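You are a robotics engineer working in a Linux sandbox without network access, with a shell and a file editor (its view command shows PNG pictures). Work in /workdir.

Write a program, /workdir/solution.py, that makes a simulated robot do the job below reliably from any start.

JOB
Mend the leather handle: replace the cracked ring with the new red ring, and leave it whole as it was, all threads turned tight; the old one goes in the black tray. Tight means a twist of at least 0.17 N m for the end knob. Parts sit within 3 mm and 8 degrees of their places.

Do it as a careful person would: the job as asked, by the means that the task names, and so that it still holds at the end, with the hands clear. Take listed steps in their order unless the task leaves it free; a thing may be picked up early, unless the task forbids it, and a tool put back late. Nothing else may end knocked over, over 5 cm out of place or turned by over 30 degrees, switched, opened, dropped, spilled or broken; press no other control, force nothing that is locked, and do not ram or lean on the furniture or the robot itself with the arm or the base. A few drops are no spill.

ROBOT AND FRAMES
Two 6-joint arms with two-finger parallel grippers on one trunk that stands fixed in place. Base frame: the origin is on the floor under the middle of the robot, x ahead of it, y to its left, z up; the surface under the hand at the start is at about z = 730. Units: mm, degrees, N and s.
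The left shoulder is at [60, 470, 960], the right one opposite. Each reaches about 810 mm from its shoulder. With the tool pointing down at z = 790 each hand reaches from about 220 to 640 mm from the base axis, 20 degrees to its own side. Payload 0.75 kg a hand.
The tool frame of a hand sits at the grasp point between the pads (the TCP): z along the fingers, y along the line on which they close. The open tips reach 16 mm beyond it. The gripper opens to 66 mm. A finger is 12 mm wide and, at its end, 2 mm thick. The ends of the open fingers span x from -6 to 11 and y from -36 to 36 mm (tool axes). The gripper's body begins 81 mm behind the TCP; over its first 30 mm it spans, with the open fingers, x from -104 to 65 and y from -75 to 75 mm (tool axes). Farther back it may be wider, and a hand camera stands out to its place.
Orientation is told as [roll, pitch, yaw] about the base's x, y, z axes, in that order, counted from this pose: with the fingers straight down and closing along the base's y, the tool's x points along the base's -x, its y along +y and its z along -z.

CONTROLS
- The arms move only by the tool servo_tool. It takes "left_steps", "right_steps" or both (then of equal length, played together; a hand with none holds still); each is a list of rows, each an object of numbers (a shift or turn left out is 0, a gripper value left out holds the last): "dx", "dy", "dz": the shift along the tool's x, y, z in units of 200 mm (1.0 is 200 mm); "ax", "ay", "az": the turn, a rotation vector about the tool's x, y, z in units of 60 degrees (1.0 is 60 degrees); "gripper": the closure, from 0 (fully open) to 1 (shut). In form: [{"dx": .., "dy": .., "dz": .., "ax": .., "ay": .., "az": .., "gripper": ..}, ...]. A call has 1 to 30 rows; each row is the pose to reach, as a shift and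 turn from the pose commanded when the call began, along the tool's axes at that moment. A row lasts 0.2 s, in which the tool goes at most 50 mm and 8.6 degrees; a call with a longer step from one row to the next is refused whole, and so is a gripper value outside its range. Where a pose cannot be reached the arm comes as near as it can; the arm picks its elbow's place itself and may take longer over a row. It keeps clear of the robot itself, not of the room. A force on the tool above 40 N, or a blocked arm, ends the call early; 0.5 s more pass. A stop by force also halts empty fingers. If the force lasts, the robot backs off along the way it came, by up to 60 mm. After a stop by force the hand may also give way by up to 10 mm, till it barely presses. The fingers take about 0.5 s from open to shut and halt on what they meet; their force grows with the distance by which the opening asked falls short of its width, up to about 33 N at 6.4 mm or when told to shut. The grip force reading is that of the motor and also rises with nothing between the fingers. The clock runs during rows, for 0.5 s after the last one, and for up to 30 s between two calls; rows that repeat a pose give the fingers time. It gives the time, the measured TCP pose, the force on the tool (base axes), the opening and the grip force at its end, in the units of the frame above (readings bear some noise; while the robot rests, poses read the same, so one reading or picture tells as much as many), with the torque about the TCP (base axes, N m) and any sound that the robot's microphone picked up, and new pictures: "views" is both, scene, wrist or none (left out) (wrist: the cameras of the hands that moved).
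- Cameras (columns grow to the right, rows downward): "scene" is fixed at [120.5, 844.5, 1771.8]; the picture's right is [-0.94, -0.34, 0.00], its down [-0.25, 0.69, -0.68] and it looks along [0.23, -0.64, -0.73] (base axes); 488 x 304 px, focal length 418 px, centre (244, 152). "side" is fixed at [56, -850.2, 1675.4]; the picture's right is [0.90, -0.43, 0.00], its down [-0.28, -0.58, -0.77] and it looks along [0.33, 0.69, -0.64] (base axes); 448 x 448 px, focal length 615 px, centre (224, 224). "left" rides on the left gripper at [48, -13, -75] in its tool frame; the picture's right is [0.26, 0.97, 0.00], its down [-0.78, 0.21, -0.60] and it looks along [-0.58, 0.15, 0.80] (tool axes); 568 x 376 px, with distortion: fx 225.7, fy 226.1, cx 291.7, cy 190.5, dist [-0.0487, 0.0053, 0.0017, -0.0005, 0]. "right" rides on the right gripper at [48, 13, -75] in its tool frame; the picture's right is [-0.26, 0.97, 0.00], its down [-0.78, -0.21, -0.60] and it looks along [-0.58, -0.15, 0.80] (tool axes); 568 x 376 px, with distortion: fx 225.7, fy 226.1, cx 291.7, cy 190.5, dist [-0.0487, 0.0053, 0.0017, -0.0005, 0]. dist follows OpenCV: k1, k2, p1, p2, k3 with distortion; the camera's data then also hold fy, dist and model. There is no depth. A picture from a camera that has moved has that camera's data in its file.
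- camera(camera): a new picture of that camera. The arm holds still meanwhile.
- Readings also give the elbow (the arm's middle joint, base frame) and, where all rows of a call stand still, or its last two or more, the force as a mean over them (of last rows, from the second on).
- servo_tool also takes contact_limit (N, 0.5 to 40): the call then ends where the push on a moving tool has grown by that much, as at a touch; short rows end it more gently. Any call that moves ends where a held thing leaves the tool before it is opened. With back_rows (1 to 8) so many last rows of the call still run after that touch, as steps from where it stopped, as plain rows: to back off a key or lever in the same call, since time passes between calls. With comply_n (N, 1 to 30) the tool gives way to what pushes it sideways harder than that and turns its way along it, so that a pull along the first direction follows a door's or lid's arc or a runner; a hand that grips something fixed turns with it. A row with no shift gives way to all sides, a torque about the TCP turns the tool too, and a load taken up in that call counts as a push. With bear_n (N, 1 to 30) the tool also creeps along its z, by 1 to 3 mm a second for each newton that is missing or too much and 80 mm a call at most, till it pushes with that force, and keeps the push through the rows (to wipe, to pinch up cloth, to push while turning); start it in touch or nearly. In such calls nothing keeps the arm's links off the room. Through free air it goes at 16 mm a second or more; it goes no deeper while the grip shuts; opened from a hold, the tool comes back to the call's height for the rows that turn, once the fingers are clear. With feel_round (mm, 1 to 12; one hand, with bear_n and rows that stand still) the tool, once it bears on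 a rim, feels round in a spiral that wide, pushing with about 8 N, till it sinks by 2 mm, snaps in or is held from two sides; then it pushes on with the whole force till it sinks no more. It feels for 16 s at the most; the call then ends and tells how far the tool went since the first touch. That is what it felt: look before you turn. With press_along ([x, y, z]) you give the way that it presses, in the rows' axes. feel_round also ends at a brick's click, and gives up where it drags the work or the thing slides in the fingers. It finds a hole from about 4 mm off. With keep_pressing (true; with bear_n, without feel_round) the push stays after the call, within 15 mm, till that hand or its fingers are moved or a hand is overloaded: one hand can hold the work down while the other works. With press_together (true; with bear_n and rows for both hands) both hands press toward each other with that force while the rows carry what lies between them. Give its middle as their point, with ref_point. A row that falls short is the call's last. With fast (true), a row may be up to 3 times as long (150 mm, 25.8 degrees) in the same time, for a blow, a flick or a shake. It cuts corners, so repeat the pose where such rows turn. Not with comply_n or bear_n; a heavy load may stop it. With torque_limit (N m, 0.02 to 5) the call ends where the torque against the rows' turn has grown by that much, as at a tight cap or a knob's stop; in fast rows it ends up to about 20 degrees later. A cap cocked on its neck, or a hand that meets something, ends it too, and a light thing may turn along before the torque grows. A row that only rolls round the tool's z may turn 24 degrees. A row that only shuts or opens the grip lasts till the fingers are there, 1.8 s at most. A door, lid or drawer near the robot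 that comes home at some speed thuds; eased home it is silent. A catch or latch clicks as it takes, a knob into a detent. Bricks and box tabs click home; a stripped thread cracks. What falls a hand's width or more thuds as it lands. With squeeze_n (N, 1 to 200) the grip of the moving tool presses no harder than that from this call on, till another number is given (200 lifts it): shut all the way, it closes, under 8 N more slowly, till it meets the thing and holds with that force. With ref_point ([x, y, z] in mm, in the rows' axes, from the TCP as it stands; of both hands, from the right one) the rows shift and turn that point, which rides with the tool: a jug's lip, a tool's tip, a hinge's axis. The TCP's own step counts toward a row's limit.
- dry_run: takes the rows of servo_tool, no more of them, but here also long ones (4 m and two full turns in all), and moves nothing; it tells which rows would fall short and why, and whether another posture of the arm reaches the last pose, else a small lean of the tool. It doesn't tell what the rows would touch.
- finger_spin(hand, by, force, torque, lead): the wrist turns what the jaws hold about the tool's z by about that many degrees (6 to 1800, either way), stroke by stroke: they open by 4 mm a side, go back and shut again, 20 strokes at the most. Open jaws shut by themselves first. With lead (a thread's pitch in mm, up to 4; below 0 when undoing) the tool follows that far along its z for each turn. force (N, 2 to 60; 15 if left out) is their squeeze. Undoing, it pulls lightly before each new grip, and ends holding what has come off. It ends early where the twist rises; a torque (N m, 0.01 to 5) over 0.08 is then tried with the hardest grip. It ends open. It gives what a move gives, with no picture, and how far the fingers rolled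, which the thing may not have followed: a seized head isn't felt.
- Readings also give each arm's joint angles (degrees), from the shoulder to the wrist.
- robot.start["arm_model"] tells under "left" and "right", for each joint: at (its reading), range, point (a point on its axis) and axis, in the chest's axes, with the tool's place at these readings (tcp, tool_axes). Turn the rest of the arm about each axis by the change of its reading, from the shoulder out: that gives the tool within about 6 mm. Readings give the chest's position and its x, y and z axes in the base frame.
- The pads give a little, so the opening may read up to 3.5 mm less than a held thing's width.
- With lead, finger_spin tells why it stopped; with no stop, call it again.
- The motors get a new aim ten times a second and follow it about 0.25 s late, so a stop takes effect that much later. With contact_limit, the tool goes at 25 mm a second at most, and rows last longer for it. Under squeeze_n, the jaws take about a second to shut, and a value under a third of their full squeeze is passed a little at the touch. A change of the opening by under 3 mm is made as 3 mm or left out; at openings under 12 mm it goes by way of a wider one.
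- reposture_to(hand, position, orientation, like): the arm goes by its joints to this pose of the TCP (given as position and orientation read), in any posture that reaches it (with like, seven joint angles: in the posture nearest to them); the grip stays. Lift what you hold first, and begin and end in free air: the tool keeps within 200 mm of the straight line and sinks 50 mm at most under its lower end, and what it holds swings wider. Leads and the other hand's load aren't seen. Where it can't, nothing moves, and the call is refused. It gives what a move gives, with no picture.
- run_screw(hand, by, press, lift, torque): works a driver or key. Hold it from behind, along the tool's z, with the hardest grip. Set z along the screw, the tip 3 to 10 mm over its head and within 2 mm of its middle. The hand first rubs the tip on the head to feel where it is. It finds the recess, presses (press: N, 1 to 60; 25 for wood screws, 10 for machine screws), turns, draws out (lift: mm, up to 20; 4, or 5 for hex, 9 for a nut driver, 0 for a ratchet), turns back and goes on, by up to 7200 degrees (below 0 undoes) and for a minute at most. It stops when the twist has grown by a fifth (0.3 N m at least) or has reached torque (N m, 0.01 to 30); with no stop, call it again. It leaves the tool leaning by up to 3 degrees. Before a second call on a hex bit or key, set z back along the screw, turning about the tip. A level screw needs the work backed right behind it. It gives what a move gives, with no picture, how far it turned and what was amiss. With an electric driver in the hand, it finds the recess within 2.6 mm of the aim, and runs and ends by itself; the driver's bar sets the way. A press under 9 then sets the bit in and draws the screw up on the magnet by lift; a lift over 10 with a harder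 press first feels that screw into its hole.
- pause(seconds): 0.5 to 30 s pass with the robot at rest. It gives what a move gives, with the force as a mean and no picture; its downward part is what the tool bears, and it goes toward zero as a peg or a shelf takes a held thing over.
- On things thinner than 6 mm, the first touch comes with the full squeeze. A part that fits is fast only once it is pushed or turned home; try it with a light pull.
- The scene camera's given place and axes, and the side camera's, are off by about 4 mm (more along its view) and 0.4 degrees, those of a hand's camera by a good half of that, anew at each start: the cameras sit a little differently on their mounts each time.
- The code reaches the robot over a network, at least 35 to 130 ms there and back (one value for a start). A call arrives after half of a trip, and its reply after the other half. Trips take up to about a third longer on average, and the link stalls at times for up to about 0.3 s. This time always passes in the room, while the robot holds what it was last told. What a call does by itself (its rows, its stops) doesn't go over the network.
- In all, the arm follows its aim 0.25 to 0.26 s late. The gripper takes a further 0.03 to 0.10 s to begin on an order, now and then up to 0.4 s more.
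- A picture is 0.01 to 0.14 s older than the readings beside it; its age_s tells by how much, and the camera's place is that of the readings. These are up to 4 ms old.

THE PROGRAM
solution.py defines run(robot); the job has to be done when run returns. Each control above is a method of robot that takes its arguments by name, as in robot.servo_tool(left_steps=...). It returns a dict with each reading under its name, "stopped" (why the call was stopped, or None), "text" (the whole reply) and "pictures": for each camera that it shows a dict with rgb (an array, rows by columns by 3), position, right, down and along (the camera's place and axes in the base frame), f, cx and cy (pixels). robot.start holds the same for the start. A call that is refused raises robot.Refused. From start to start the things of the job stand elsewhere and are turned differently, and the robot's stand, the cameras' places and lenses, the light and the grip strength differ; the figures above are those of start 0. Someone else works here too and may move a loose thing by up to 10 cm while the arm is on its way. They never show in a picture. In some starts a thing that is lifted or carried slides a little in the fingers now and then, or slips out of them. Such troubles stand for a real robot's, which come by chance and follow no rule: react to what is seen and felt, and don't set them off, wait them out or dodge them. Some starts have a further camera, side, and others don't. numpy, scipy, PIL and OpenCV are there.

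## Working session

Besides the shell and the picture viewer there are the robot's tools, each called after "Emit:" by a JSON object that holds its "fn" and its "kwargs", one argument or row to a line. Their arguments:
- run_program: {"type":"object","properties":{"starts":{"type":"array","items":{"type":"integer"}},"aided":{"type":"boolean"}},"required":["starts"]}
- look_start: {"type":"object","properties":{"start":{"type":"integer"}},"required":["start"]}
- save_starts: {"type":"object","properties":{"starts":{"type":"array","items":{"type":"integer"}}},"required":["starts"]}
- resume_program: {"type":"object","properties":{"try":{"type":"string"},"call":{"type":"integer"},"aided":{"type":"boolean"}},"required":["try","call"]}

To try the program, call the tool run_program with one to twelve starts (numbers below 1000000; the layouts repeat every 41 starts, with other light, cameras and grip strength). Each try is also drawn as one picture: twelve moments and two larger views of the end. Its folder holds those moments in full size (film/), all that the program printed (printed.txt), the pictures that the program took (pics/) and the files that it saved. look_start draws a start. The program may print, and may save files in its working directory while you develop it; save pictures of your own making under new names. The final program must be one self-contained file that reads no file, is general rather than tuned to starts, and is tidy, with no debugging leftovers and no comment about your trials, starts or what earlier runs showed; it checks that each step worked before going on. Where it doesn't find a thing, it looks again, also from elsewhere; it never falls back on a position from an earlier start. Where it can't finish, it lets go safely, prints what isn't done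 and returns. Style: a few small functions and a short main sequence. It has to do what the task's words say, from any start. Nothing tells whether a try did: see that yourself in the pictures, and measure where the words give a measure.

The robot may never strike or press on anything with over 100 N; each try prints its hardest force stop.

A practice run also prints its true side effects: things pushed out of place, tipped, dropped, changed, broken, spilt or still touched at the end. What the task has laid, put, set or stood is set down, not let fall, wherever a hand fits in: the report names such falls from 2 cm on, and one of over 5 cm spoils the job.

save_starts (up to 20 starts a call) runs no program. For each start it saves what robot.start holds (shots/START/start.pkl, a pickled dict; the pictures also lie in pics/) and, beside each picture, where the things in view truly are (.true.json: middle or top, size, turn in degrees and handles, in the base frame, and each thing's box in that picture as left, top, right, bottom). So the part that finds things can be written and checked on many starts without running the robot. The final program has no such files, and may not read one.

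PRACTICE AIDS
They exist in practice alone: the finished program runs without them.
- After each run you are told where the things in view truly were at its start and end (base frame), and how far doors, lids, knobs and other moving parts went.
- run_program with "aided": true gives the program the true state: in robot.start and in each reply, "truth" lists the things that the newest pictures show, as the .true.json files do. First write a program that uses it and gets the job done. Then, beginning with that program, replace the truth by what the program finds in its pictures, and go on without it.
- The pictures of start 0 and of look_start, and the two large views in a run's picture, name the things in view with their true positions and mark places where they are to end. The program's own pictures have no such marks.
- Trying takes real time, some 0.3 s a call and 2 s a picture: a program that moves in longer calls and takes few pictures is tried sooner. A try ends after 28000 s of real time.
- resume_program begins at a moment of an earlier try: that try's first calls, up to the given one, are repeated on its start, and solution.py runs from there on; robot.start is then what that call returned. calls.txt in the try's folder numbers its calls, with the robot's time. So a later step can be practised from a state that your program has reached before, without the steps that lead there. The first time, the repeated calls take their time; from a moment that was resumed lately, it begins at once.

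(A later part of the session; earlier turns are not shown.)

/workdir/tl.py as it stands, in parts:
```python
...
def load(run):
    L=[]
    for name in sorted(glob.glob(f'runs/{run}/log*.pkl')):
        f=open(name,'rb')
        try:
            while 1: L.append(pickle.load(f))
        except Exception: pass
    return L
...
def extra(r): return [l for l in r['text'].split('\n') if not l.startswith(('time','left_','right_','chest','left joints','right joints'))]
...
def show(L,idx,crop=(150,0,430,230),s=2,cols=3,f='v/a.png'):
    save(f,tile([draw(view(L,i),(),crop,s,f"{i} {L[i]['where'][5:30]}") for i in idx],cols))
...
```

```bash
cd /workdir && sed -n 380,720p p3.py; cat dev.py; cat x1.py
```

```text
def fetch(bench, arm, part):
    """End with the part upright in that arm's hand, setting it down in between as often as that takes."""
    for _ in range(4):
        helper = pick_up(bench, arm, part)
        if helper is arm and (arm is bench.right or rod_yaw(bench, part, part.held) is not None):
            return
        park(bench, helper, part)
    raise Trouble(f"the {part.name} could not be taken upright")


def retrieve(bench, part):
    """Find a lost part and put it aside properly."""
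    park(bench, pick_up(bench, bench.right if part is bench.cracked else bench.left, part), part)


# ---------------------------------------------------------------- working on the rod

def rod_yaw(bench, part, held):
    """The hand's yaw for putting a part that is held like this on the rod; None if that grip will not do."""
    lean = np.degrees(np.arctan2(held[0, 2], held[2, 2]))
    yaw = bench.eye - heading((posed(0, 0, lean) @ held)[:3, 0]) if part is bench.lug else bench.facing
    return yaw if -8 < lean < 37 and bench.left.reaches(posed(bench.rod(210), yaw, lean + 1)) else None


def grip_on_rod(bench, part, height, turned=0.0):
    """Grip the part at that height on the rod; tell whether it is there."""
    arm, pose, yaw = bench.use(bench.left), frame(bench.rod(height)), bench.facing + turned
    if part is bench.lug:
        eye = bench.sight_lug()
        if eye is None:
            return False
        across = wrap(2 * (eye - yaw)) / 2
        pose, yaw = pose @ posed(0, eye), yaw + across - np.clip(across, -22, 22)
    grip = part.grip(pose, yaw, max(bench.lean, STRETCH * (part is bench.cracked)))
    if steps(aloft(arm.pose), aloft(grip), 5, 10) > 1:
        arm.travel(aloft(grip), width=OPEN)
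    for _ in range(3 if part is bench.lug else 1):  # the lug is thin, and the ferrule under it is wider
        arm.settle(grip, 1.2, width=OPEN)
        if clasp(arm, part, pose):
            return True
        grip = raised(grip, 1.5 * np.sign(arm.width - 2 * part.radius))
        arm.grip(OPEN)
    return False


def seek_on_rod(bench, part):
    """Grip the part if it is on the rod. One that has slipped may hang on the rod's shoulder."""
    heights = [part.seat] if part.held is None else [ROD_SHOULDER, part.seat]
    return any(grip_on_rod(bench, part, height) for height in ([knob_height(bench)] if part is bench.knob else heights))


def reach_across(bench, part):
    """Grip the topmost part on the rod with the right hand, closing in by sight; tell whether that worked."""
    arm, pose = bench.right, frame(bench.rod(part.seat))
    grips = [part.grip(pose, arm.bearing(bench.rod(0)), lean) for lean in (STRETCH, 30)]
    for grip in [inv(pose) @ grip for grip in grips if arm.reaches(grip) and arm.reaches(aloft(grip))][:1]:
        for distance in (140, 30, 0):
            bench.use(arm).travel(pose @ grip @ frame(distance * UP), 1.5, width=OPEN)
            view = arm.look()
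            _, pose = view.track([part.model], pose, pose, np.array([6, 6, 4, 0.01, 0.01, 0.01]), 24)
            if not part.shows(view, pose):
                return False
        arm.settle(pose @ grip)
        if clasp(arm, part, pose):
            return True
        arm.grip(OPEN)
    return False


def lift_off(bench, arm, part):
    arm.move(aloft(arm.pose), 14, free=False)
    park(bench, arm, part)


def gap(bench, part, height):
    """How far the held part is above that height on the rod; endless if it is beside the rod."""
    offset = (bench.left.pose @ part.held)[:3, 3] - bench.rod(height)
    return offset[2] if norm(offset[:2]) < 6.5 else np.inf


def aim(bench, part, shift):
    """Look at the held part and the rod's tip together; give the hand's pose that sets the part on the tip."""
    arm, yaw = bench.left, rod_yaw(bench, part, part.held)
    if yaw is not None:
        arm.travel(part.carried(apply(posed(bench.rod(ROD_TOP + 12), yaw), 21 * AHEAD), yaw), 2.5)
        view = arm.look()
        inspect(view, part)
        yaw = rod_yaw(bench, part, part.held)
    if yaw is None:
        raise Trouble(f"the {part.name} has shifted in the fingers")
    rod = [(lathe([(3, part.seat), (3, ROD_TOP - 1), (2.2, ROD_TOP)]), [lathe([(3, part.seat)])])]
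    score, start = view.match(rod, bench.vice, 7)
    seen = view.fit(rod, bench.vice, frame(bench.rod(ROD_TOP)), np.array([1, 1, 0.05, 0.3, 0.3, 0.05]), (2, 1.5), start)
    tip = apply(seen if score > 0.55 else bench.vice, ROD_TOP * UP)
    note('rod', round(score, 2), apply(seen, ROD_TOP * UP) - bench.rod(ROD_TOP))  # DEV
    return part.carried(apply(posed(tip, yaw), (*shift, 0)), yaw)


def thread(bench, part):
    """Bring the held part's bore over the rod's tip and ease it on."""
    arm = bench.left
    for shift in ((0, 0), (-2, 0), (2, 0), (0, 2), (0, -2)):
        pose = aim(bench, part, shift)
        arm.settle(raised(pose, 4), 0.6)
        arm.press(14)
        note('thread', part.name, (arm.pose - pose)[:3, 3], arm.push, shift)  # DEV
        if -3.5 < gap(bench, part, ROD_TOP) < 10:
            arm.rub(raised(pose, -5), 4)
            arm.press(8)
            note('rubbed', part.name, (arm.pose - pose)[:3, 3], arm.push)  # DEV
        if gap(bench, part, ROD_TOP) < -3:
            return
        arm.move(aloft(arm.pose), 10, free=False)
    raise Trouble(f"the {part.name} does not go onto the rod")


def seat(bench, part, height):
    """Slide the held part down the rod to that height, feeling round where it catches, and let go."""
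    arm = bench.left
    for radius in (2, 3, 3, 0):
        arm.press(min(gap(bench, part, height), ROD_TOP - height) + 7)
        note('seat', part.name, round(gap(bench, part, height), 1), arm.push)  # DEV
        if not (radius and 2.2 < gap(bench, part, height) < np.inf):
            break
        arm.feel(radius)
    if part is bench.lug:  # its seat is too near the rod's shoulder for the height to tell whether it hangs there
        arm.feel(2)
    if abs(gap(bench, part, height)) > 6.5:
        raise Trouble(f"the {part.name} does not come to rest in its place")
    bench.follow((arm.pose @ part.held)[:3, 3])
    arm.grip(OPEN)


def knob_height(bench, turned=0.0):
    return bench.knob.seat + np.clip((bench.undone + turned) / 360, 0, THREAD)


def take_knob(bench, turned):
    """Take a new grip on the screwed-on knob, with the hand turned that far."""
    arm, knob = bench.left, bench.knob
    if arm.width < OPEN - 4:
        arm.grip(OPEN)
    if norm(arm.pose[:2, 3] - bench.vice[:2, 3]) < 6:
        arm.move(knob.grip(frame(bench.rod(knob_height(bench) + 4)), bench.facing + turned, bench.lean), swing=22, width=OPEN)
    if not grip_on_rod(bench, knob, knob_height(bench), turned):
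        retrieve(bench, knob)
        raise Trouble("the knob has left the rod")
    arm.load = None  # the thread bears it


def wind(bench, angle):
    """Turn the knob by as much of that angle as the hand's swing allows; a positive angle undoes it."""
    def room():
        return bench.swing - way * wrap(arm.yaw - bench.facing)

    arm, way = bench.left, np.sign(angle)
    if arm.width > OPEN - 4 or room() < 3:
        take_knob(bench, -way * bench.swing)
    angle = way * min(abs(angle), room())
    yaw, place = arm.yaw + angle, bench.rod(knob_height(bench, angle) + 0.4 * (way - 1))
    arm.move(bench.knob.grip(frame(place), yaw, bench.lean), swing=16 if abs(angle) > 20 else 8, free=False)
    bench.undone += angle + wrap(arm.yaw - yaw)
    note('wind', int(angle), int(bench.undone), round(arm.twist, 2), arm.reply['left_ft_torque'][2], arm.reply['left_contact_force'], arm.stopped or '')  # DEV


def comes_off(bench):
    """Pull lightly at the gripped knob; tell whether it follows."""
    arm, start = bench.left, bench.left.pose
    for _ in range(3):
        before = arm.pose
        arm.move(raised(before, 8), 6, free=False)
        note('pull', round((arm.pose - before)[2, 3], 1), arm.push)  # DEV
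        if (arm.pose - before)[2, 3] < 1.8:
            arm.move(start, 6, free=False)
            return False
    arm.load = bench.knob
    return True


def do_up(bench, until):
    """Turn the knob on until it is only that far undone, in small steps near its seat; tell whether it got tight."""
    load = surplus = 0
    while bench.undone > until + 4:
        angle = 4 if load > 0.08 else max(8, bench.undone - max(until, SLACK))
        wind(bench, -angle)
        if angle > 20 or len(bench.idle) < 3:
            bench.idle.append(bench.left.twist)
        load = bench.left.twist - np.percentile(bench.idle, 65)
        surplus = max(0, surplus + max(load - TIGHT, -0.03))  # readings are rough: several have to tell the same
        if surplus > 0.18:
            return True
    return False


def align(bench, lug, yaw):
    """Turn the lug under the slack knob until its eye points along that yaw."""
    arm = bench.left
    for _ in range(5):
        arm.grip(OPEN)
        eye = bench.sight_lug()
        if eye is not None and abs(wrap(yaw - eye)) < 2.5:
            return
        if eye is not None and grip_on_rod(bench, lug, lug.seat):
            arm.load = None  # the rod bears it
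            turned = np.clip(wrap(arm.yaw - bench.facing) + wrap(yaw - eye), -bench.swing, bench.swing)
            arm.move(lug.grip(arm.pose @ lug.held, bench.facing + turned, bench.lean), free=False)
    raise Trouble("the lug does not point the way it did")


# ---------------------------------------------------------------- the steps of the job

def unscrew(bench, knob):
    while knob.pose is None:
        if bench.undone > 360 * (THREAD + 4):
            raise Trouble("the knob does not come off")
        wind(bench, 360)
        if bench.undone > 360 * THREAD and comes_off(bench):
            lift_off(bench, bench.left, knob)


def take_off(bench, part):
    if part.pose is not None:
        return
    if part is bench.cracked and reach_across(bench, part):
        lift_off(bench, bench.right, part)
    elif seek_on_rod(bench, part):
        lift_off(bench, bench.left, part)
    else:
        retrieve(bench, part)


def discard(bench, part):
    arm, part.hold = bench.right, 7  # off the rod, it can be taken lower
    if part.pose is None or not inside(bench.bin, part.middle(part.pose), 100, 80):
        fetch(bench, arm, part)
        park(bench, arm, part)
    bench.use(arm).travel(arm.pose @ frame((-25, 0, 70)), 12, width=66)
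    bench.bin = bench.sight_bin([arm.look()])
    if not inside(bench.bin, part.middle(part.pose), 100, 80):
        raise Trouble("the cracked ring is not in the black tray")


def put_on(bench, part):
    if part.pose is None and part.held is not None and seek_on_rod(bench, part):
        bench.left.move(raised(bench.left.pose, 3), free=False)
    else:
        fetch(bench, bench.left, part)
        bench.undone = 360 * THREAD
        thread(bench, part)
    seat(bench, part, knob_height(bench) if part is bench.knob else part.seat)


def screw_on(bench, knob):
    put_on(bench, knob)
    do_up(bench, 360 * (THREAD - 2))
    if comes_off(bench):
        raise Trouble("the knob has not caught its thread")


def tighten(bench, knob):
    """Do the knob up tight. It drags the lug along a little, so the lug is set that much ahead."""
    yaw = bench.eye + 1.5
    if do_up(bench, SLACK):
        bench.undone = 0
    for _ in range(4):
        while bench.undone < SLACK - 8:
            wind(bench, SLACK - bench.undone)
        align(bench, bench.lug, yaw)
        if not do_up(bench, -360 * 3):
            raise Trouble(f"the {knob.name} does not get tight")
        bench.undone = 0
        bench.left.grip(OPEN)
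        eye = bench.sight_lug()
        if eye is None:
            break
        if abs(wrap(bench.eye - eye)) < 3.5:
            return
        yaw += wrap(bench.eye - eye)
    raise Trouble("the lug does not point the way it did")


def let_go(bench):
    """Set down whatever is held, and open the hands."""
    for arm in (bench.left, bench.right):
        if arm.load:
            arm.move(aloft(arm.pose), 14, free=False)
            inspect(arm.look(), arm.load)
            park(bench, arm, arm.load)
        if arm.width < OPEN - 4:
            arm.grip(OPEN)


def lay_down(bench):
    """As a last resort, lower what is held right where it is until it rests, and open the hands."""
    for arm in (bench.left, bench.right):
        with suppress(Exception):
            if arm.load:
                arm.press(arm.pose[2, 3] - TABLE)
            arm.grip(OPEN)


def withdraw(bench):
    bench.use(bench.right)
    bench.use(bench.left)


def attempt(bench, step, *parts):
    """Do a step, starting it afresh with empty hands after any trouble; tell whether it got done."""
    for bench.tries in range(len(TURNS)):
        try:
            let_go(bench)
            if bench.tries and parts:
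                bench.sight_vice()
            note('STEP', step.__name__, [p.name for p in parts], bench.left.reply['time'])  # DEV
            step(bench, *parts)
            return True
        except Exception as trouble:
            note('TROUBLE', trouble if isinstance(trouble, Trouble) else traceback.format_exc())  # DEV
            print(f"{wording(step, *parts)}: {trouble}")
    return False


def wording(step, *parts):
    return " the ".join([step.__name__.replace("_", " ")] + [part.name for part in parts])


def run(robot):
    bench = Bench(robot)
    plan = [(Bench.survey,), (unscrew, bench.knob)]
    plan += [(take_off, part) for part in [*bench.stack, bench.cracked]]
    plan += [(discard, bench.cracked)]
    plan += [(put_on, part) for part in [bench.red, *bench.stack[::-1]]]
    plan += [(screw_on, bench.knob), (tighten, bench.knob)]
    while plan and attempt(bench, *plan[0]):
        plan.pop(0)
    if not attempt(bench, withdraw):
        lay_down(bench)
    print("Not done: " + "; ".join(wording(*step) for step in plan) if plan else "The handle is mended.")


# ---- development wrapper ----
import pickle, sys, traceback, time
np.set_printoptions(precision=1, suppress=True, linewidth=200)
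LOG = []
class Spy:
    def __init__(s, robot): s.r = robot; s.start = robot.start; s.Refused = robot.Refused; s.n = 0; s.f = open('log00.pkl', 'wb'); s.keep(dict(robot.start, call='start', where=''))
    def keep(s, e):
        LOG.append(0); pickle.dump(e, s.f); s.f.flush()
        if s.f.tell() > 25e6: s.n += 1; s.f = open('log%02d.pkl' % s.n, 'wb')
    def __getattr__(s, name):
        def call(**kw):
            r = getattr(s.r, name)(**kw)
            f = sys._getframe(1); w = []; st = {}
            while f and f.f_code.co_name != 'run':
                w.append(f.f_code.co_name); a = f.f_locals.get('self')
                if isinstance(a, Arm) and 'side' not in st: st.update(side=a.side, origin=a.origin[:3, 3].copy(), offset=np.copy(a.offset), mount=a.mount.copy(), sag=a.sag.copy(), joints=a.joints.copy(), width=a.width, load=a.load and a.load.name, aim=a.aim.copy())
                if f.f_code.co_name == 'play' and 'path' in f.f_locals: st['goal'] = f.f_locals['path'][-1]
                p = f.f_locals.get('part')
                if p is not None and 'part' not in st and hasattr(p, 'name'): st['part'] = {k: np.copy(v) if isinstance(v, np.ndarray) else v for k, v in vars(p).items() if k in ('name', 'pose', 'held', 'seat')}
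                a = f.f_locals.get('bench', a)
                if hasattr(a, 'vice') and a.vice is not None: st['vice'] = a.vice.copy(); st['poses'] = {p.name: p.pose.copy() for p in a.parts if p.pose is not None}; st['trays'] = a.spares, a.bin
                f = f.f_back
            s.keep(dict(r, call=name, args=kw, where='<'.join(w), wall=time.time(), cpu=time.process_time(), **st)); return r
        return call
def things(r): return {x['name']: x for x in r.get('truth', []) if 'centre' in x}
def extra(r): return [l for l in r['text'].split('\n') if not l.startswith(('time','left_','right_','chest','left joints','right joints'))]
def say(*a): print(f'[{len(LOG) - 1}]', *a)
def note(*a): print(f'[{len(LOG) - 1}]', *a, file=open('notes.txt', 'a'))
_main = globals().get('main') or run
def run(robot):
    try: _main(Spy(robot))
    except Exception: print(traceback.format_exc()[-900:])


def trials(bench, part):
    arm = bench.left
    for shift in ((1.8, 0), (-2.2, 0), (0.5, 2), (0, -2)):
        for variant in range(4):
            if not arm.load:
                fetch(bench, arm, part)
            try:
                pose = aim(bench, part, shift)
                arm.settle(raised(pose, 4), 0.9)
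                arm.press(14)
                first = (arm.pose - pose)[:3, 3] @ posed(0, arm.yaw)[:3, :3]
                if gap(bench, part, ROD_TOP) > -3:
                    back = apply(posed(0, arm.yaw), -AHEAD)
                    if variant == 0: arm.rub(raised(pose, -2), 4)
                    if variant == 1: arm.rub(frame(back) @ raised(pose, -5), 4)
                    if variant == 2: arm.rub(frame(back) @ raised(pose, -4), 6.5)
                    if variant == 3: arm.rub(frame(2 * back) @ raised(pose, -8), 6.5)
                    second = (arm.pose - pose)[:3, 3] @ posed(0, arm.yaw)[:3, :3]
                    arm.press(8)
                    note('TRIAL', part.name, shift, variant, first, second, (arm.pose - pose)[:3, 3] @ posed(0, arm.yaw)[:3, :3], 'OK' if gap(bench, part, ROD_TOP) < -3 else 'FAIL')
                else:
                    note('TRIAL', part.name, shift, variant, first, 'DIRECT')
                arm.move(aloft(arm.pose), 10, free=False)
            except Trouble as trouble:
                note('TROUBLE', trouble)
                let_go(bench)
    let_go(bench)


def tumble(bench, part):
    """Let the part fall from the hand, and bring it back upright."""
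    arm = bench.left
    fetch(bench, arm, part)
    place, yaw = free_spot(bench, arm, part, arm)
    arm.travel(posed(place + 75 * UP, yaw, tilt(arm.pose) + (38 if tilt(arm.pose) < 10 else -38)))
    arm.grip(OPEN)
    retrieve(bench, part)
    note('TUMBLED', part.name, int(tilt(part.pose)))


def main(robot):
    bench = Bench(robot)
    for step in [(Bench.survey,), (unscrew, bench.knob), (trials, bench.knob), (tumble, bench.knob), (tumble, bench.knob), (take_off, bench.lug), (trials, bench.lug),
                 (take_off, bench.stack[1]), (take_off, bench.stack[2]), (trials, bench.stack[2]), (tumble, bench.stack[1]), (tumble, bench.lug)]:
        if not attempt(bench, *step):
            break
```

```bash
cd /workdir && cat tl.py ed.py; ls runs | tail -15; grep -H TUMBLED runs/020_*/notes.txt | cut -c1-100
```

```text
import sys,pickle,glob,numpy as np,cv2,os
exec(''.join(open(f).read() for f in ('p1.py','p2.py','p3.py') if os.path.exists(f)))
from geo import tile,save,truth
np.set_printoptions(precision=1,suppress=True,linewidth=220)
def load(run):
    L=[]
    for name in sorted(glob.glob(f'runs/{run}/log*.pkl')):
        f=open(name,'rb')
        try:
            while 1: L.append(pickle.load(f))
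        except Exception: pass
    return L
class Fake:
    def __init__(s,L): s.start=L[0]
def extra(r): return [l for l in r['text'].split('\n') if not l.startswith(('time','left_','right_','chest','left joints','right joints'))]
def things(r): return {x['name']: x for x in r.get('truth', []) if 'centre' in x}
def view(L,i):
    e=L[i]; side=list(e['pictures'])[0]; a=Arm(Fake(L),side)
    a.shift(e.get('origin',np.zeros(3))); a.read(next(x for x in L[i::-1] if side+'_position' in x))
    if 'offset' in e:
        a.offset=e['offset']; a.mount=e['mount'] if 'sag' in e else inv(TIPS)@e['mount']
    return View(a,e['pictures'][side])
def draw(v,items=(),crop=(150,0,430,230),s=2,text=''):
    im=cv2.resize(np.uint8(np.clip(v.rgb*np.where(v.blind,1.0,1)[...,None],0,255))[crop[1]:crop[3],crop[0]:crop[2]],None,fx=s,fy=s,interpolation=cv2.INTER_CUBIC)
    for model,pose in items:
        for u in (v.project(v.outline(model,pose)[0],pose)-crop[:2]+.5)*s-.5: cv2.circle(im,tuple(np.int32(u*16)),8,(0,255,255),-1,cv2.LINE_AA,4)
    im=im[::-1,::-1].copy(); cv2.putText(im,text,(3,14),0,.5,(255,255,0)); return im
def show(L,idx,crop=(150,0,430,230),s=2,cols=3,f='v/a.png'):
    save(f,tile([draw(view(L,i),(),crop,s,f"{i} {L[i]['where'][5:30]}") for i in idx],cols))
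if __name__=='__main__':
    L=load(sys.argv[1]); A={s:Arm(Fake(L),s) for s in('left','right')}
    if sys.argv[2]=='show':
        idx=[i for i,e in enumerate(L) if i and e['pictures']]; show(L,eval(sys.argv[3]),*eval(sys.argv[4]) if len(sys.argv)>4 else [])
        sys.exit()
    for i in range(int(sys.argv[2]),min(len(L),int(sys.argv[3])+1)):
        e=L[i]
        if 'left_position' not in e: print(i,e['where'][:30]); continue
        s=e.get('side','left'); a=A[s]; a.shift(e.get('origin',np.zeros(3))-a.origin[:3,3]); a.read(e); a.offset=e.get('offset',a.offset); o=[]
        if 'goal' in e: o=['err',(a.pose-a.forward(e['goal']))[:3,3]]
        print(i,s[0],int(e['time']),e['where'].replace('send<','').replace('play<','')[:22],a.pose[:3,3],round(heading(a.pose[:3,0])),*o,'F',np.round(e[s+'_contact_force']).astype(int),e[s+'_ft_torque'][2],'w',a.width,*[x[:70] for x in extra(e)])
class Ed:
    def __init__(s,f): s.f=f; s.s=open(f).read()
    def rep(s,a,b):
        assert s.s.count(a)==1,(s.s.count(a),a)
        s.s=s.s.replace(a,b)
    def block(s,a,b,new):
        assert s.s.count(a)==1,a
        i=s.s.index(a); j=s.s.index(b,i) if b else len(s.s)
        s.s=s.s[:i]+new+s.s[j:]
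    def save(s): open(s.f,'w').write(s.s)
018_start6
018_start7
018_start8
018_start9
019_start11
019_start12
019_start14
019_start15
019_start17
019_start19
019_start32
019_start33
020_start12
020_start33
020_start7
runs/020_start33/notes.txt:[385] TUMBLED knob 0
runs/020_start33/notes.txt:[424] TUMBLED knob 0
runs/020_start33/notes.txt:[986] TUMBLED ferrule 1
runs/020_start33/notes.txt:[1020] TUMBLED lug 0
runs/020_start7/notes.txt:[393] TUMBLED knob 89
runs/020_start7/notes.txt:[455] TUMBLED knob 0
runs/020_start7/notes.txt:[1290] TUMBLED ferrule 0
```

```bash
cd /workdir && grep -n -v -E "wind|TRIAL|\] rod|inspect" runs/020_start7/notes.txt | sed -n '/STEP tumble/,$p' | cut -c1-200 | head -150
```

```text
110:[348] STEP tumble ['knob'] 638.3
111:[350] ways [np.float64(0.88), np.float64(0.79)]
112:[350] knob shows 0.81 0.69 [0.21, 0.72] [458.4 299.5 729. ] 0
113:[353] ways [np.float64(0.85), np.float64(0.65)]
114:[353] knob shows 0.77 0.66 [0.13, 0.74] [458.1 299.1 729. ] 0
115:[354] clasp knob 21.2 [-1.5  0.  -4.5]
116:[363] leads knob [(0.63, [488.0, 312.0]), (0.57, [488.0, 314.0]), (0.1, [462.0, 90.0]), (0.09, [468.0, 310.0]), (0.05, [400.0, 448.0]), (0.05, [690.0, 252.0])]
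117:[365] ways [np.float64(0.85), np.float64(1.05)]
118:[365] knob shows 0.79 0.64 [0.18, 0.75] [482.8 319.2 741.8] 90
119:[369] ways [np.float64(0.86), np.float64(0.96)]
120:[369] knob shows 0.83 0.68 [0.22, 0.78] [485.3 315.5 741.8] 90
121:[374] ways [np.float64(0.8), np.float64(0.92)]
122:[374] knob shows 0.7 0.3 [0.19, 0.75] [480.1 317.8 741.8] 89
123:[378] ways [np.float64(0.83), np.float64(1.05)]
124:[378] knob shows 0.74 0.57 [0.22, 0.76] [485.5 314.8 741.8] 90
125:[383] ways [np.float64(0.81), np.float64(0.9)]
126:[383] knob shows 0.72 0.54 [0.19, 0.68] [480.1 317.5 741.8] 89
127:[384] clasp knob 20.9 [-13.2  -1.1   5.3]
128:[390] down knob [ 1.7 -1.2 12.4] -0.1
129:[393] ways [np.float64(0.9), np.float64(0.94)]
130:[393] knob shows 0.82 0.73 [0.19, 0.73] [456.3 299.9 741.8] 89
131:[393] TUMBLED knob 89
132:[393] STEP tumble ['knob'] 757.3
133:[396] ways [np.float64(0.71), np.float64(0.97)]
134:[396] knob shows 0.76 0.69 [0.19, 0.73] [459.9 295.2 741.8] 90
135:[400] ways [np.float64(0.87), np.float64(0.97)]
136:[400] knob shows 0.78 0.63 [0.2, 0.77] [458.4 293.4 741.8] 89
137:[402] ways [np.float64(0.83), np.float64(0.96)]
138:[402] knob shows 0.79 0.54 [0.19, 0.76] [458.5 293.6 741.8] 89
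139:[403] clasp knob 21.9 [ 5.8 -1.1  1.6]
140:[409] down knob [ 1.9 -0.  10.7] -2.0
141:[412] ways [np.float64(0.89), np.float64(0.71)]
142:[412] knob shows 0.8 0.72 [0.22, 0.73] [470.9 339.2 729. ] 0
143:[415] ways [np.float64(0.86), np.float64(0.75)]
144:[415] knob shows 0.77 0.66 [0.2, 0.73] [470.4 340.4 729. ] 0
145:[417] ways [np.float64(0.83), np.float64(0.72)]
146:[417] knob shows 0.75 0.58 [0.18, 0.77] [470.3 340.4 729. ] 0
147:[418] clasp knob 21.6 [ 0.8  0.1 -4.5]
148:[428] leads knob [(0.55, [496.0, 244.0]), (0.54, [498.0, 242.0]), (0.38, [488.0, 248.0]), (0.1, [456.0, 92.0]), (0.06, [402.0, 448.0]), (0.06, [410.0, 356.0])]
149:[431] ways [np.float64(0.81), np.float64(1.06)]
150:[431] knob shows 0.79 0.63 [0.18, 0.7] [506.8 238.4 741.8] 90
151:[434] ways [np.float64(0.89), np.float64(1.01)]
152:[434] knob shows 0.83 0.75 [0.21, 0.68] [503.6 237.5 741.8] 90
153:[437] ways [np.float64(0.82), np.float64(0.96)]
154:[437] knob shows 0.67 0.23 [0.16, 0.7] [501.5 236.7 741.8] 89
155:[441] ways [np.float64(0.63), np.float64(1.01)]
156:[441] knob shows 0.69 0.59 [0.14, 0.73] [506.3 233.4 741.8] 89
157:[445] ways [np.float64(0.85), np.float64(0.92)]
158:[445] knob shows 0.59 0.12 [0.21, 0.76] [500.9 236.8 741.8] 89
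159:[446] clasp knob 21.4 [-1.4 -2.8  1.2]
160:[452] down knob [ 3.5 -1.1 11.3] -0.8
161:[455] ways [np.float64(0.86), np.float64(0.68)]
162:[455] knob shows 0.77 0.68 [0.21, 0.73] [466.5 338.6 729. ] 0
163:[455] TUMBLED knob 0
164:[455] STEP take_off ['lug'] 908.1
165:[458] lug yaw 0.74 0.3 [-1.   0.2  0. ]
166:[461] clasp lug 22.5 [-0.2 -0.2 -2. ]
167:[468] down lug [ 2.2 -0.8  0.2] -1.1
168:[471] lug shows 0.83 0.74 [0.27, 0.82] [437.3 286.9 730.1] 0
169:[471] STEP trials ['lug'] 941.6
170:[473] lug shows 0.83 0.69 [0.37, 1.02] [436.6 287.9 730.1] 0
171:[476] lug shows 0.81 0.72 [0.35, 1.06] [436.1 288.  730.1] 0
172:[477] clasp lug 22.8 [-0.1  0.3 -2.2]
222:[649] down lug [ 4.8 -4.  -1.4] -0.9
223:[652] lug shows 0.84 0.77 [-0.15, 0.04] [438.5 283.2 730.2] 1
224:[652] TROUBLE the lug is not where it was set down
225:[654] sight vice 0.79 0.79 [0. 0. 0.] [0. 0. 0.]
226:[654] STEP trials ['lug'] 1284.0
227:[662] leads lug [(0.58, [436.0, 292.0]), (0.49, [436.0, 292.0]), (0.35, [434.0, 286.0]), (0.1, [458.0, 92.0]), (0.06, [402.0, 444.0]), (0.06, [454.0, 134.0])]
228:[664] ways [0.91, 0.46]
229:[664] lug shows 0.83 0.72 [0.32, 0.93] [438.1 286.1 730. ] 0
230:[667] lug shows 0.84 0.75 [0.28, 0.84] [438.3 284.2 730. ] 0
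231:[669] lug shows 0.74 0.61 [0.22, 0.79] [438.4 283.8 730. ] 0
232:[670] clasp lug 22.8 [ 0.2 -0.8 -2.1]
282:[844] down lug [ 3.3 -4.2 -1.5] -1.4
283:[847] lug shows 0.84 0.79 [-0.15, 0.04] [437.  282.8 730.1] 0
284:[847] TROUBLE the lug is not where it was set down
285:[849] sight vice 0.75 0.75 [0.8 1.1 0. ] [0. 0. 0.]
286:[849] STEP trials ['lug'] 1662.0
287:[857] leads lug [(0.66, [434.0, 292.0]), (0.47, [436.0, 292.0]), (0.34, [434.0, 286.0]), (0.08, [458.0, 90.0]), (0.06, [484.0, 94.0]), (0.06, [408.0, 362.0])]
288:[859] ways [0.94, 0.23]
289:[859] lug shows 0.86 0.77 [0.34, 0.97] [436.5 285.7 730. ] 0
290:[862] lug shows 0.84 0.79 [0.28, 0.83] [437. 284. 730.] 0
291:[864] lug shows 0.69 0.61 [0.22, 0.79] [436.5 283.1 730. ] 0
292:[865] clasp lug 22.8 [-1.3  0.2 -1. ]
342:[1027] down lug [ 3.  -2.6 -1.5] -0.6
343:[1030] lug shows 0.84 0.76 [0.33, 0.95] [437.5 285.2 730.1] 0
344:[1030] STEP take_off ['ferrule'] 1990.2
345:[1034] clasp ferrule 25.8 [ 0.1  0.8 -2. ]
346:[1040] down ferrule [3.3 0.  0.5] -0.9
347:[1043] ferrule shows 0.53 0.34 [0.12, 0.11] [458.7 392.3 730. ] 0
348:[1043] STEP take_off ['brown ring'] 2015.7
349:[1046] clasp brown ring 24.4 [ 0.4  0.2 -3.1]
350:[1052] down brown ring [ 2.9 -2.6 -0. ] -1.1
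351:[1055] brown ring shows 0.93 0.88 [0.32, 0.12] [377.7 270.1 730.1] 0
352:[1055] STEP trials ['brown ring'] 2039.9
353:[1057] brown ring shows 0.94 0.9 [0.36, 0.13] [378.1 271.4 730.1] 0
354:[1059] brown ring shows 0.85 0.79 [0.34, 0.11] [377.4 271.5 730.1] 0
355:[1060] clasp brown ring 23.9 [-1.3 -0.9 -4. ]
405:[1257] down brown ring [ 2.5 -2.6 -1.3] -1.1
406:[1260] brown ring shows 0.93 0.89 [0.32, 0.11] [377.2 270.6 730.1] 0
407:[1260] STEP tumble ['ferrule'] 2398.0
408:[1262] ferrule shows 0.49 0.42 [0.05, 0.04] [458.4 391.  730. ] 0
409:[1264] ferrule shows 0.65 0.5 [0.07, 0.13] [458.1 391.2 730. ] 0
410:[1265] clasp ferrule 25.3 [-0.7 -0.2 -2. ]
411:[1274] leads ferrule [(0.31, [490.0, 360.0]), (0.27, [490.0, 360.0]), (0.12, [484.0, 366.0]), (0.07, [400.0, 446.0]), (0.06, [460.0, 90.0]), (0.05, [484.0, 92.0])]
412:[1276] ways [0.77, 0.4]
413:[1276] ferrule shows 0.66 0.45 [-0.0, -0.02] [490.3 355.7 730. ] 0
414:[1278] ferrule shows 0.63 0.49 [-0.03, -0.04] [490.6 355.5 730. ] 0
415:[1280] ferrule shows 0.67 0.47 [-0.03, -0.03] [490.2 354.8 730. ] 0
416:[1281] clasp ferrule 26.5 [ 0.1  0.1 -2. ]
417:[1287] down ferrule [ 0.2 -0.4  0. ] -0.2
418:[1290] ferrule shows 0.53 0.39 [0.12, 0.12] [455.1 392.4 730. ] 0
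419:[1290] TUMBLED ferrule 0
420:[1290] STEP tumble ['lug'] 2460.6
421:[1292] lug shows 0.85 0.76 [0.34, 1.0] [437.8 285.2 730.1] 0
422:[1296] lug shows 0.77 0.72 [0.37, 1.21] [437.3 285.2 730.1] 0
423:[1297] clasp lug 22.5 [-0.5  0.2 -2.2]
424:[1301] TROUBLE the left arm fell short of its goal
425:[1303] sight vice 0.8 0.81 [ 1.1 -0.5  0. ] [0. 0. 0.]
426:[1303] STEP tumble ['lug'] 2486.0
427:[1312] leads lug [(0.64, [454.0, 276.0]), (0.57, [456.0, 274.0]), (0.29, [454.0, 270.0]), (0.19, [478.0, 260.0]), (0.14, [480.0, 264.0]), (0.12, [480.0, 274.0])]
428:[1314] ways [0.94, 0.54]
429:[1314] lug shows 0.86 0.71 [0.3, 1.0] [457.8 271.9 730. ] 0
430:[1316] lug shows 0.86 0.76 [0.34, 0.96] [457.6 271.8 730. ] 0
431:[1318] lug shows 0.83 0.76 [0.37, 1.21] [457.2 271.6 730. ] 0
432:[1319] clasp lug 22.3 [-1.4 -1.2 -1.6]
433:[1323] TROUBLE the left arm fell short of its goal
434:[1325] TROUBLE the left arm fell short of its goal
435:[1327] TROUBLE the left arm fell short of its goal
436:[1329] TROUBLE the left arm fell short of its goal
437:[1331] TROUBLE the left arm fell short of its goal
438:[1333] TROUBLE the left arm fell short of its goal
```

```bash
cd /workdir && python3 tl.py 020_start7 1298 1333 | cut -c1-260; cat > e.py <<'E'
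from tl import *
L=load('020_start7')
for i in (1300,1301,1322,1323,1324,1325): print(i,L[i]['left_joint angles'],L[i]['left_orientation'], extra(L[i]))
show(L,[652,664,847,1030],s=2,cols=2)
E
rm -f v/a.png; python3 e.py
```

```text
1298 l 2478 settle<travel<tumble<a [435.3 287.4 804.7] -26 err [ 0.3 -0.4 -0.3] F [1 1 1] -0.02 w 22.5
1299 l 2479 grip<tumble<attempt<ma [434.9 287.2 804.4] -25 F [ 0  0 -2] 0.01 w 41.6
1300 l 2481 settle<travel<leads<se [435.6 285.4 846.2] -26 err [ 177.7 -194.6 -261.7] F [ 0  0 -2] 0.01 w 65.5 left hand out of reach, approached as far as the arm can: row 3 (row 3
1301 l 2481 relax<settle<travel<le [437.7 284.9 848.2] -25 err [ 179.8 -195.1 -259.6] F [ 1 -1  0] 0.03 w 65.5
1302 l 2486 settle<travel<face_han [414.3 146.3 971.7] -35 err [ 1.   3.1 -3.3] F [-1  1  1] -0.07 w 65.5
1303 look<face_handle<sight_vice<at
1304 l 2492 settle<travel<leads<se [ 257.1  480.1 1111.2] 0 err [-0.8  0.1  3.4] F [-1  0  1] -0.02 w 65.5
1305 l 2494 settle<travel<leads<se [ 256.8  481.4 1108. ] 0 err [-1.1  1.4  0.1] F [0 0 1] -0.06 w 65.5
1306 l 2496 settle<travel<leads<se [ 257.8  480.3 1108.6] 0 err [-0.1  0.3  0.8] F [0 1 1] -0.04 w 65.5
1307 look<leads<search<pick_up<fetc
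1308 l 2501 settle<travel<leads<se [ 257.1  191.  1105.6] 0 err [-1.1 -1.9 -1.8] F [ 0 -1  1] -0.02 w 65.5
1309 l 2502 settle<travel<leads<se [ 257.5  192.8 1107.9] 0 err [-0.7 -0.1  0.5] F [-1  0  1] 0.0 w 65.5
1310 look<leads<search<pick_up<fetc
1311 l 2506 settle<travel<leads<se [ 288.3  336.1 1110.3] 1 err [ 0.2 -0.   0.7] F [0 0 2] -0.07 w 65.5
1312 look<leads<search<pick_up<fetc
1313 l 2511 settle<travel<approach [453.7 275.4 775.6] -26 err [-0.3 -0.6 -1.4] F [2 0 2] 0.02 w 41.6
1314 look<sight_part<approach<searc
1315 l 2515 settle<travel<approach [458.2 273.6 763.1] -26 err [ 0.5  1.7 -0.9] F [1 0 1] 0.03 w 41.6
1316 look<sight_part<approach<pick_
1317 l 2517 settle<pick_up<fetch<t [457.8 272.  731.8] -26 err [0.1 0.2 0.3] F [0 0 1] 0.04 w 41.6
1318 look<sight_part<pick_up<fetch<
1319 l 2518 grip<clasp<pick_up<fet [459.  272.  731.6] -27 F [1 1 1] -0.08 w 22.3
1320 l 2524 settle<travel<tumble<a [434.3 288.7 806. ] -26 err [-0.7  0.9  1. ] F [0 0 0] 0.04 w 22.3
1321 l 2526 grip<tumble<attempt<ma [434.9 288.2 806.8] -27 F [ 0  0 -2] -0.04 w 42.1
1322 l 2528 settle<travel<leads<se [436.5 286.9 848.6] -27 err [ 178.6 -193.1 -259.2] F [ 0  1 -1] 0.06 w 66.0 left hand out of reach, approached as far as the arm can: row 3 (row 3
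1323 l 2529 relax<settle<travel<le [436.5 286.4 848.7] -27 err [ 178.6 -193.6 -259.1] F [ 0  0 -1] 0.03 w 66.0
1324 l 2529 settle<travel<face_han [437.1 286.5 849.4] -28 err [  23.8  143.3 -125.6] F [ 2  0 -2] -0.05 w 66.0 left hand out of reach, approached as far as the arm can: row 1 (row 1
1325 l 2530 relax<settle<travel<fa [437.1 286.2 849.3] -28 err [  23.7  143.  -125.7] F [0 0 0] 0.02 w 66.0
1326 l 2531 settle<travel<face_han [436.9 286.  849.3] -28 err [  23.6  142.8 -125.7] F [ 0  0 -1] 0.01 w 66.0 left hand out of reach, approached as far as the arm can: row 1 (row 1
1327 l 2532 relax<settle<travel<fa [436.6 285.7 849.4] -29 err [  23.3  142.5 -125.6] F [0 0 0] 0.03 w 66.0
1328 l 2533 settle<travel<face_han [436.5 285.6 849.4] -29 err [  23.1  142.4 -125.6] F [ 1  0 -1] -0.06 w 66.0 left hand out of reach, approached as far as the arm can: row 1 (row 1
1329 l 2533 relax<settle<travel<fa [436.5 285.1 849.7] -29 err [  23.2  141.8 -125.3] F [0 0 0] 0.01 w 66.0
1330 l 2534 settle<travel<face_han [436.6 285.  849.8] -29 err [  23.3  141.8 -125.2] F [ 2  0 -2] 0.01 w 66.0 left hand out of reach, approached as far as the arm can: row 1 (row 1
1331 l 2535 relax<settle<travel<fa [436.4 284.5 849.8] -29 err [  23.   141.3 -125.2] F [ 0 -1  0] 0.02 w 66.0
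1332 l 2536 settle<travel<face_han [436.4 284.2 849.7] -29 err [  23.   141.  -125.3] F [ 2 -1 -1] 0.02 w 66.0 left hand out of reach, approached as far as the arm can: row 1 (row 1
1333 l 2537 relax<settle<travel<fa [436.3 283.9 850. ] -30 err [  23.   140.7 -125. ] F [0 0 0] 0.02 w 66.0
1300 [26.1, 6.9, 0.0, 133.8, 12.2, -0.9, -12.0] [0.0, -40.3, -25.8] ["left hand out of reach, approached as far as the arm can: row 3 (row 3: the arm can't take that pose from this posture; short by 19.0 mm and 0.0 degrees)"]
1301 [26.1, 6.8, 0.0, 133.8, 13.0, -1.6, -12.6] [0.0, -41.0, -25.6] []
1322 [25.6, 6.5, 0.0, 134.2, -55.1, -2.0, 54.0] [-0.7, -40.5, -27.1] ["left hand out of reach, approached as far as the arm can: row 3 (row 3: the arm can't take that pose from this posture; short by 30.0 mm and 3.0 degrees)"]
1323 [25.7, 6.5, 0.0, 134.2, -55.4, -2.1, 54.1] [-0.7, -40.6, -27.3] []
1324 [25.6, 6.4, 0.0, 134.2, -57.5, -2.1, 55.8] [-0.4, -40.6, -27.8] ["left hand out of reach, approached as far as the arm can: row 1 (row 1: the arm can't take that pose from this posture; short by 11.0 mm and 1.0 degrees)"]
1325 [25.7, 6.4, 0.0, 134.2, -57.5, -2.2, 55.6] [-0.3, -40.6, -28.1] []
```

View /workdir/v/a.png

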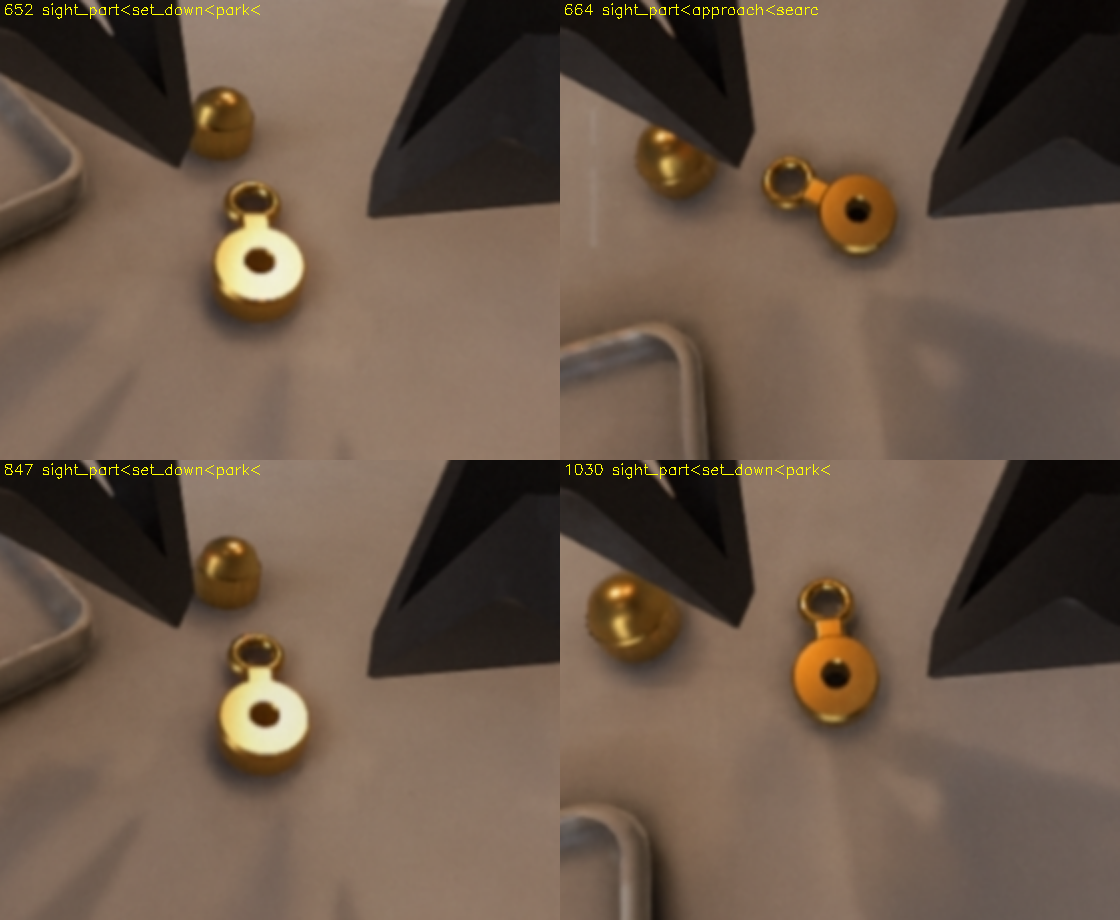

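```bash
cd /workdir && cat > e.py <<'E'
from tl import *
for d in sorted(glob.glob('runs/018_*')+glob.glob('runs/019_*')):
    L=load(d[5:]); o=[]
    for s in('left','right'):
        r=[(e[s+'_joint angles'][5],i,e['where'].replace('send<','').replace('play<','').replace('settle<','')[:28]) for i,e in enumerate(L) if s+'_joint angles' in e]
        if r: o.append(min(r))
    print(d[5:],len(L),o)
E
python3 e.py; du -sh runs; df -h . | tail -1
```

```text
018_start1 0 []
018_start11 0 []
018_start12 0 []
018_start13 0 []
018_start14 0 []
018_start15 265 [(18.1, 222, 'move<press<set_down<park<lif'), (36.5, 233, 'pick_up<fetch<discard<attemp')]
018_start35 0 []
018_start37 0 []
018_start6 0 []
018_start7 0 []
018_start8 0 []
018_start9 0 []
019_start11 656 [(16.8, 319, 'pick_up<fetch<put_on<attempt'), (19.8, 288, 'grip<set_down<park<discard<a')]
019_start12 701 [(18.7, 523, 'pick_up<fetch<put_on<screw_o'), (19.7, 305, 'grip<set_down<park<discard<a')]
019_start14 1877 [(16.1, 294, 'relax<move<press<set_down<pa'), (20.9, 337, 'grip<set_down<park<discard<a')]
019_start15 604 [(17.1, 229, 'grip<set_down<park<lift_off<'), (15.9, 250, 'grip<set_down<park<discard<a')]
019_start17 583 [(15.5, 220, 'grip<set_down<park<lift_off<'), (22.0, 244, 'grip<set_down<park<discard<a')]
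019_start19 420 [(16.3, 220, 'move<press<set_down<park<lif'), (30.3, 241, 'travel<approach<pick_up<fetc')]
019_start32 655 [(23.1, 276, 'grip<clasp<pick_up<fetch<put'), (23.3, 264, 'grip<set_down<park<discard<a')]
019_start33 761 [(18.3, 226, 'grip<set_down<park<lift_off<'), (15.0, 259, 'travel<discard<attempt')]
1.5G	runs
/dev/vda        252G  3.6G   78G   5% /
```

```bash
cd /workdir && grep -v -E "wind|\] rod" runs/020_start12/notes.txt | sed -n '/STEP trials/,$p' | cut -c1-220 | head -70; grep -v -E "wind|\] rod|inspect" runs/020_start33/notes.txt | grep -B12 -A14 "not found" | cut -c1-200
```

```text
[666] brown ring shows 0.77 0.0 [0.03, 0.02] [241.2 623.9 728.8] 89
[669] ways [0.32, 0.48]
[669] brown ring shows 0.47 -0.05 [0.03, 0.03] [199.6 266.4 742.5] 90
[681] leads brown ring [(0.24, [368.0, -436.0]), (0.2, [342.0, -436.0]), (0.17, [462.0, -438.0]), (0.17, [436.0, -438.0]), (0.16, [316.0, -436.0]), (0.16, [494.0, -436.0])]
[684] ways [0.2, 0.39]
[684] brown ring shows 0.39 0.06 [0.06, 0.05] [ 356.2 -457.4  749.5] 89
[688] ways [0.22, 0.32]
[688] brown ring shows 0.32 0.04 [0.13, 0.18] [ 341.5 -464.   738. ] 90
[692] ways [0.2, 0.52]
[692] brown ring shows 0.51 0.01 [0.03, -0.02] [ 490.5 -420.1  741.3] 90
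[694] ways [0.15, 0.58]
[694] brown ring shows 0.58 -0.0 [0.05, -0.01] [ 467.7 -418.4  745.5] 90
[694] TROUBLE the brown ring was not found
[698] sight vice 0.88 0.88 [-1.2  0.4  0. ] [0. 0. 0.]
[698] STEP take_off ['brown ring'] 1392.2
[701] clasp brown ring 12.0 [ 1.8 -0.1 -2.6]
[705] clasp brown ring 12.0 [ 0.4  0.6 -3. ]
[715] leads brown ring [(0.75, [588.0, 434.0]), (0.65, [590.0, 432.0]), (0.64, [592.0, 426.0]), (0.1, [216.0, 172.0]), (0.1, [242.0, 598.0]), (0.09, [556.0, 168.0])]
[717] ways [0.96, 0.62]
[717] brown ring shows 0.94 0.91 [0.3, 0.15] [592. 429. 730.] 0
[719] brown ring shows 0.93 0.88 [0.3, 0.14] [591.7 428.7 730. ] 0
[721] brown ring shows 0.84 0.75 [0.27, 0.12] [591.  428.5 730. ] 0
[722] clasp brown ring 24.9 [-1.6  0.5 -3.2]
[727] down brown ring [ 4.   0.8 -0. ] -0.5
[730] brown ring shows 0.93 0.87 [0.32, 0.13] [602.2 417.3 730.2] 1
[730] STEP trials ['brown ring'] 1445.7
[732] brown ring shows 0.93 0.88 [0.28, 0.12] [602.4 417.1 730.2] 1
```

```bash
cd /workdir && grep -v -E "wind|\] rod|inspect" runs/020_start33/notes.txt | grep -B26 "not found" | head -15 | cut -c1-220; echo; grep -v -E "wind|\] rod" runs/020_start12/notes.txt | sed -n '/STEP unscrew/,$p' | cut -c1-220 | head -40; cat runs/020_start12/report.txt 2>/dev/null | head -40; ls runs/020_start12
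```

```text
[634] ferrule shows 0.7 0.44 [0.13, 0.2] [491.5 357.3 730.3] 1
[634] STEP take_off ['brown ring'] 1226.1
[638] clasp brown ring 24.6 [-1.4  1.4 -4.6]
[641] TROUBLE a part slipped out of the fingers
[644] sight vice 0.86 0.86 [-0.1 -1.3  0. ] [0. 0. 0.]
[644] STEP take_off ['brown ring'] 1251.8
[647] clasp brown ring 12.0 [-0.1  0.4 -2.4]
[650] clasp brown ring 12.0 [ 0.5  0.8 -2.2]
[658] leads brown ring [(0.73, [588.0, 340.0]), (0.69, [590.0, 338.0]), (0.11, [202.0, 242.0]), (0.1, [242.0, 598.0]), (0.1, [218.0, 280.0]), (0.1, [570.0, 202.0])]
[660] ways [0.06, 0.12]
[660] brown ring shows 0.11 -0.01 [0.01, 0.01] [562.5 353.1 742.5] 90
[663] ways [0.44, 0.56]
[663] brown ring shows 0.55 -0.03 [0.04, 0.04] [205.  225.7 742.5] 90
[666] ways [0.32, 0.77]
[666] brown ring shows 0.77 0.0 [0.03, 0.02] [241.2 623.9 728.8] 89

[39] STEP unscrew ['knob'] 60.3
[45] clasp knob 21.2 [-3.  -1.1 -3.3]
[50] clasp knob 21.7 [-2.2 -0.9 -4.1]
[56] clasp knob 21.9 [-2.  -0.9 -2.4]
[61] clasp knob 21.8 [-2.6 -0.1 -3.5]
[68] clasp knob 21.2 [-2.6 -0.2 -2.5]
[73] clasp knob 21.6 [-1.9  0.2 -3. ]
[78] clasp knob 21.9 [-1.9  0.2 -2.6]
[85] clasp knob 21.8 [-3.5  0.5 -2.8]
[90] clasp knob 21.2 [-1.3  0.8 -2.4]
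[96] clasp knob 21.5 [-3.1  0.5 -3.8]
[102] clasp knob 21.9 [-2.2  0.8 -2.9]
[108] clasp knob 21.9 [-2.5  0.7 -3.1]
[114] clasp knob 21.4 [-2.4  0.5 -2.3]
[120] clasp knob 21.3 [-1.7  0.5 -2. ]
[125] clasp knob 21.7 [-1.3  0.6 -2.8]
[132] clasp knob 21.9 [-2.7  0.7 -2.9]
[137] clasp knob 21.7 [-2.3  0.5 -2.4]
[143] clasp knob 21.1 [-1.7  0.7 -2.3]
[148] clasp knob 21.5 [-2.   0.6 -3.3]
[153] clasp knob 21.9 [-3.   0.5 -3.4]
[158] clasp knob 21.9 [-2.5  0.6 -3. ]
[164] clasp knob 21.4 [-2.6  0.5 -2.4]
[166] pull 10.6 -2.0
[167] pull 10.5 -2.2
[168] pull 11.2 -2.4
[171] TROUBLE a part slipped out of the fingers
[175] sight vice 0.87 0.86 [-2.4 -0.4  0. ] [ 0.  0. -2.]
[175] STEP unscrew ['knob'] 328.7
[178] clasp knob 11.9 [-3.9 -0.9 -4. ]
[186] leads knob [(0.46, [670.0, 172.0]), (0.41, [666.0, 168.0]), (0.12, [692.0, 168.0]), (0.12, [434.0, 22.0]), (0.1, [194.0, 222.0]), (0.1, [202.0, 104.0])]
[188] ways [np.float64(0.31), np.float64(0.55), np.float64(0.33), np.float64(0.37)]
[188] knob shows 0.41 0.01 [-0.21, -0.07] [454.9  44.7 757.4] 90
[191] ways [np.float64(0.49), np.float64(0.56)]
[191] knob shows 0.54 0.01 [0.04, 0.03] [191.8 233.2 741.8] 90
[202] leads knob [(0.31, [524.0, 58.0]), (0.16, [454.0, -206.0]), (0.15, [204.0, -132.0]), (0.14, [512.0, -216.0]), (0.13, [200.0, -256.0]), (0.12, [486.0, -212.0])]
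[205] ways [np.float64(0.48), np.float64(0.51), np.float64(0.48), np.float64(0.52)]
[205] knob shows 0.47 0.04 [0.01, -0.05] [ 471.7 -200.4  756.1] 90
[207] ways [np.float64(0.4), np.float64(0.41), np.float64(0.4), np.float64(0.44)]
[207] knob shows 0.28 -0.27 [-0.0, -0.11] [ 500.  -220.7  750.2] 90
calls.txt
film
film.png
log00.pkl
log01.pkl
log02.pkl
notes.txt
pics
printed.txt
solution.py
```

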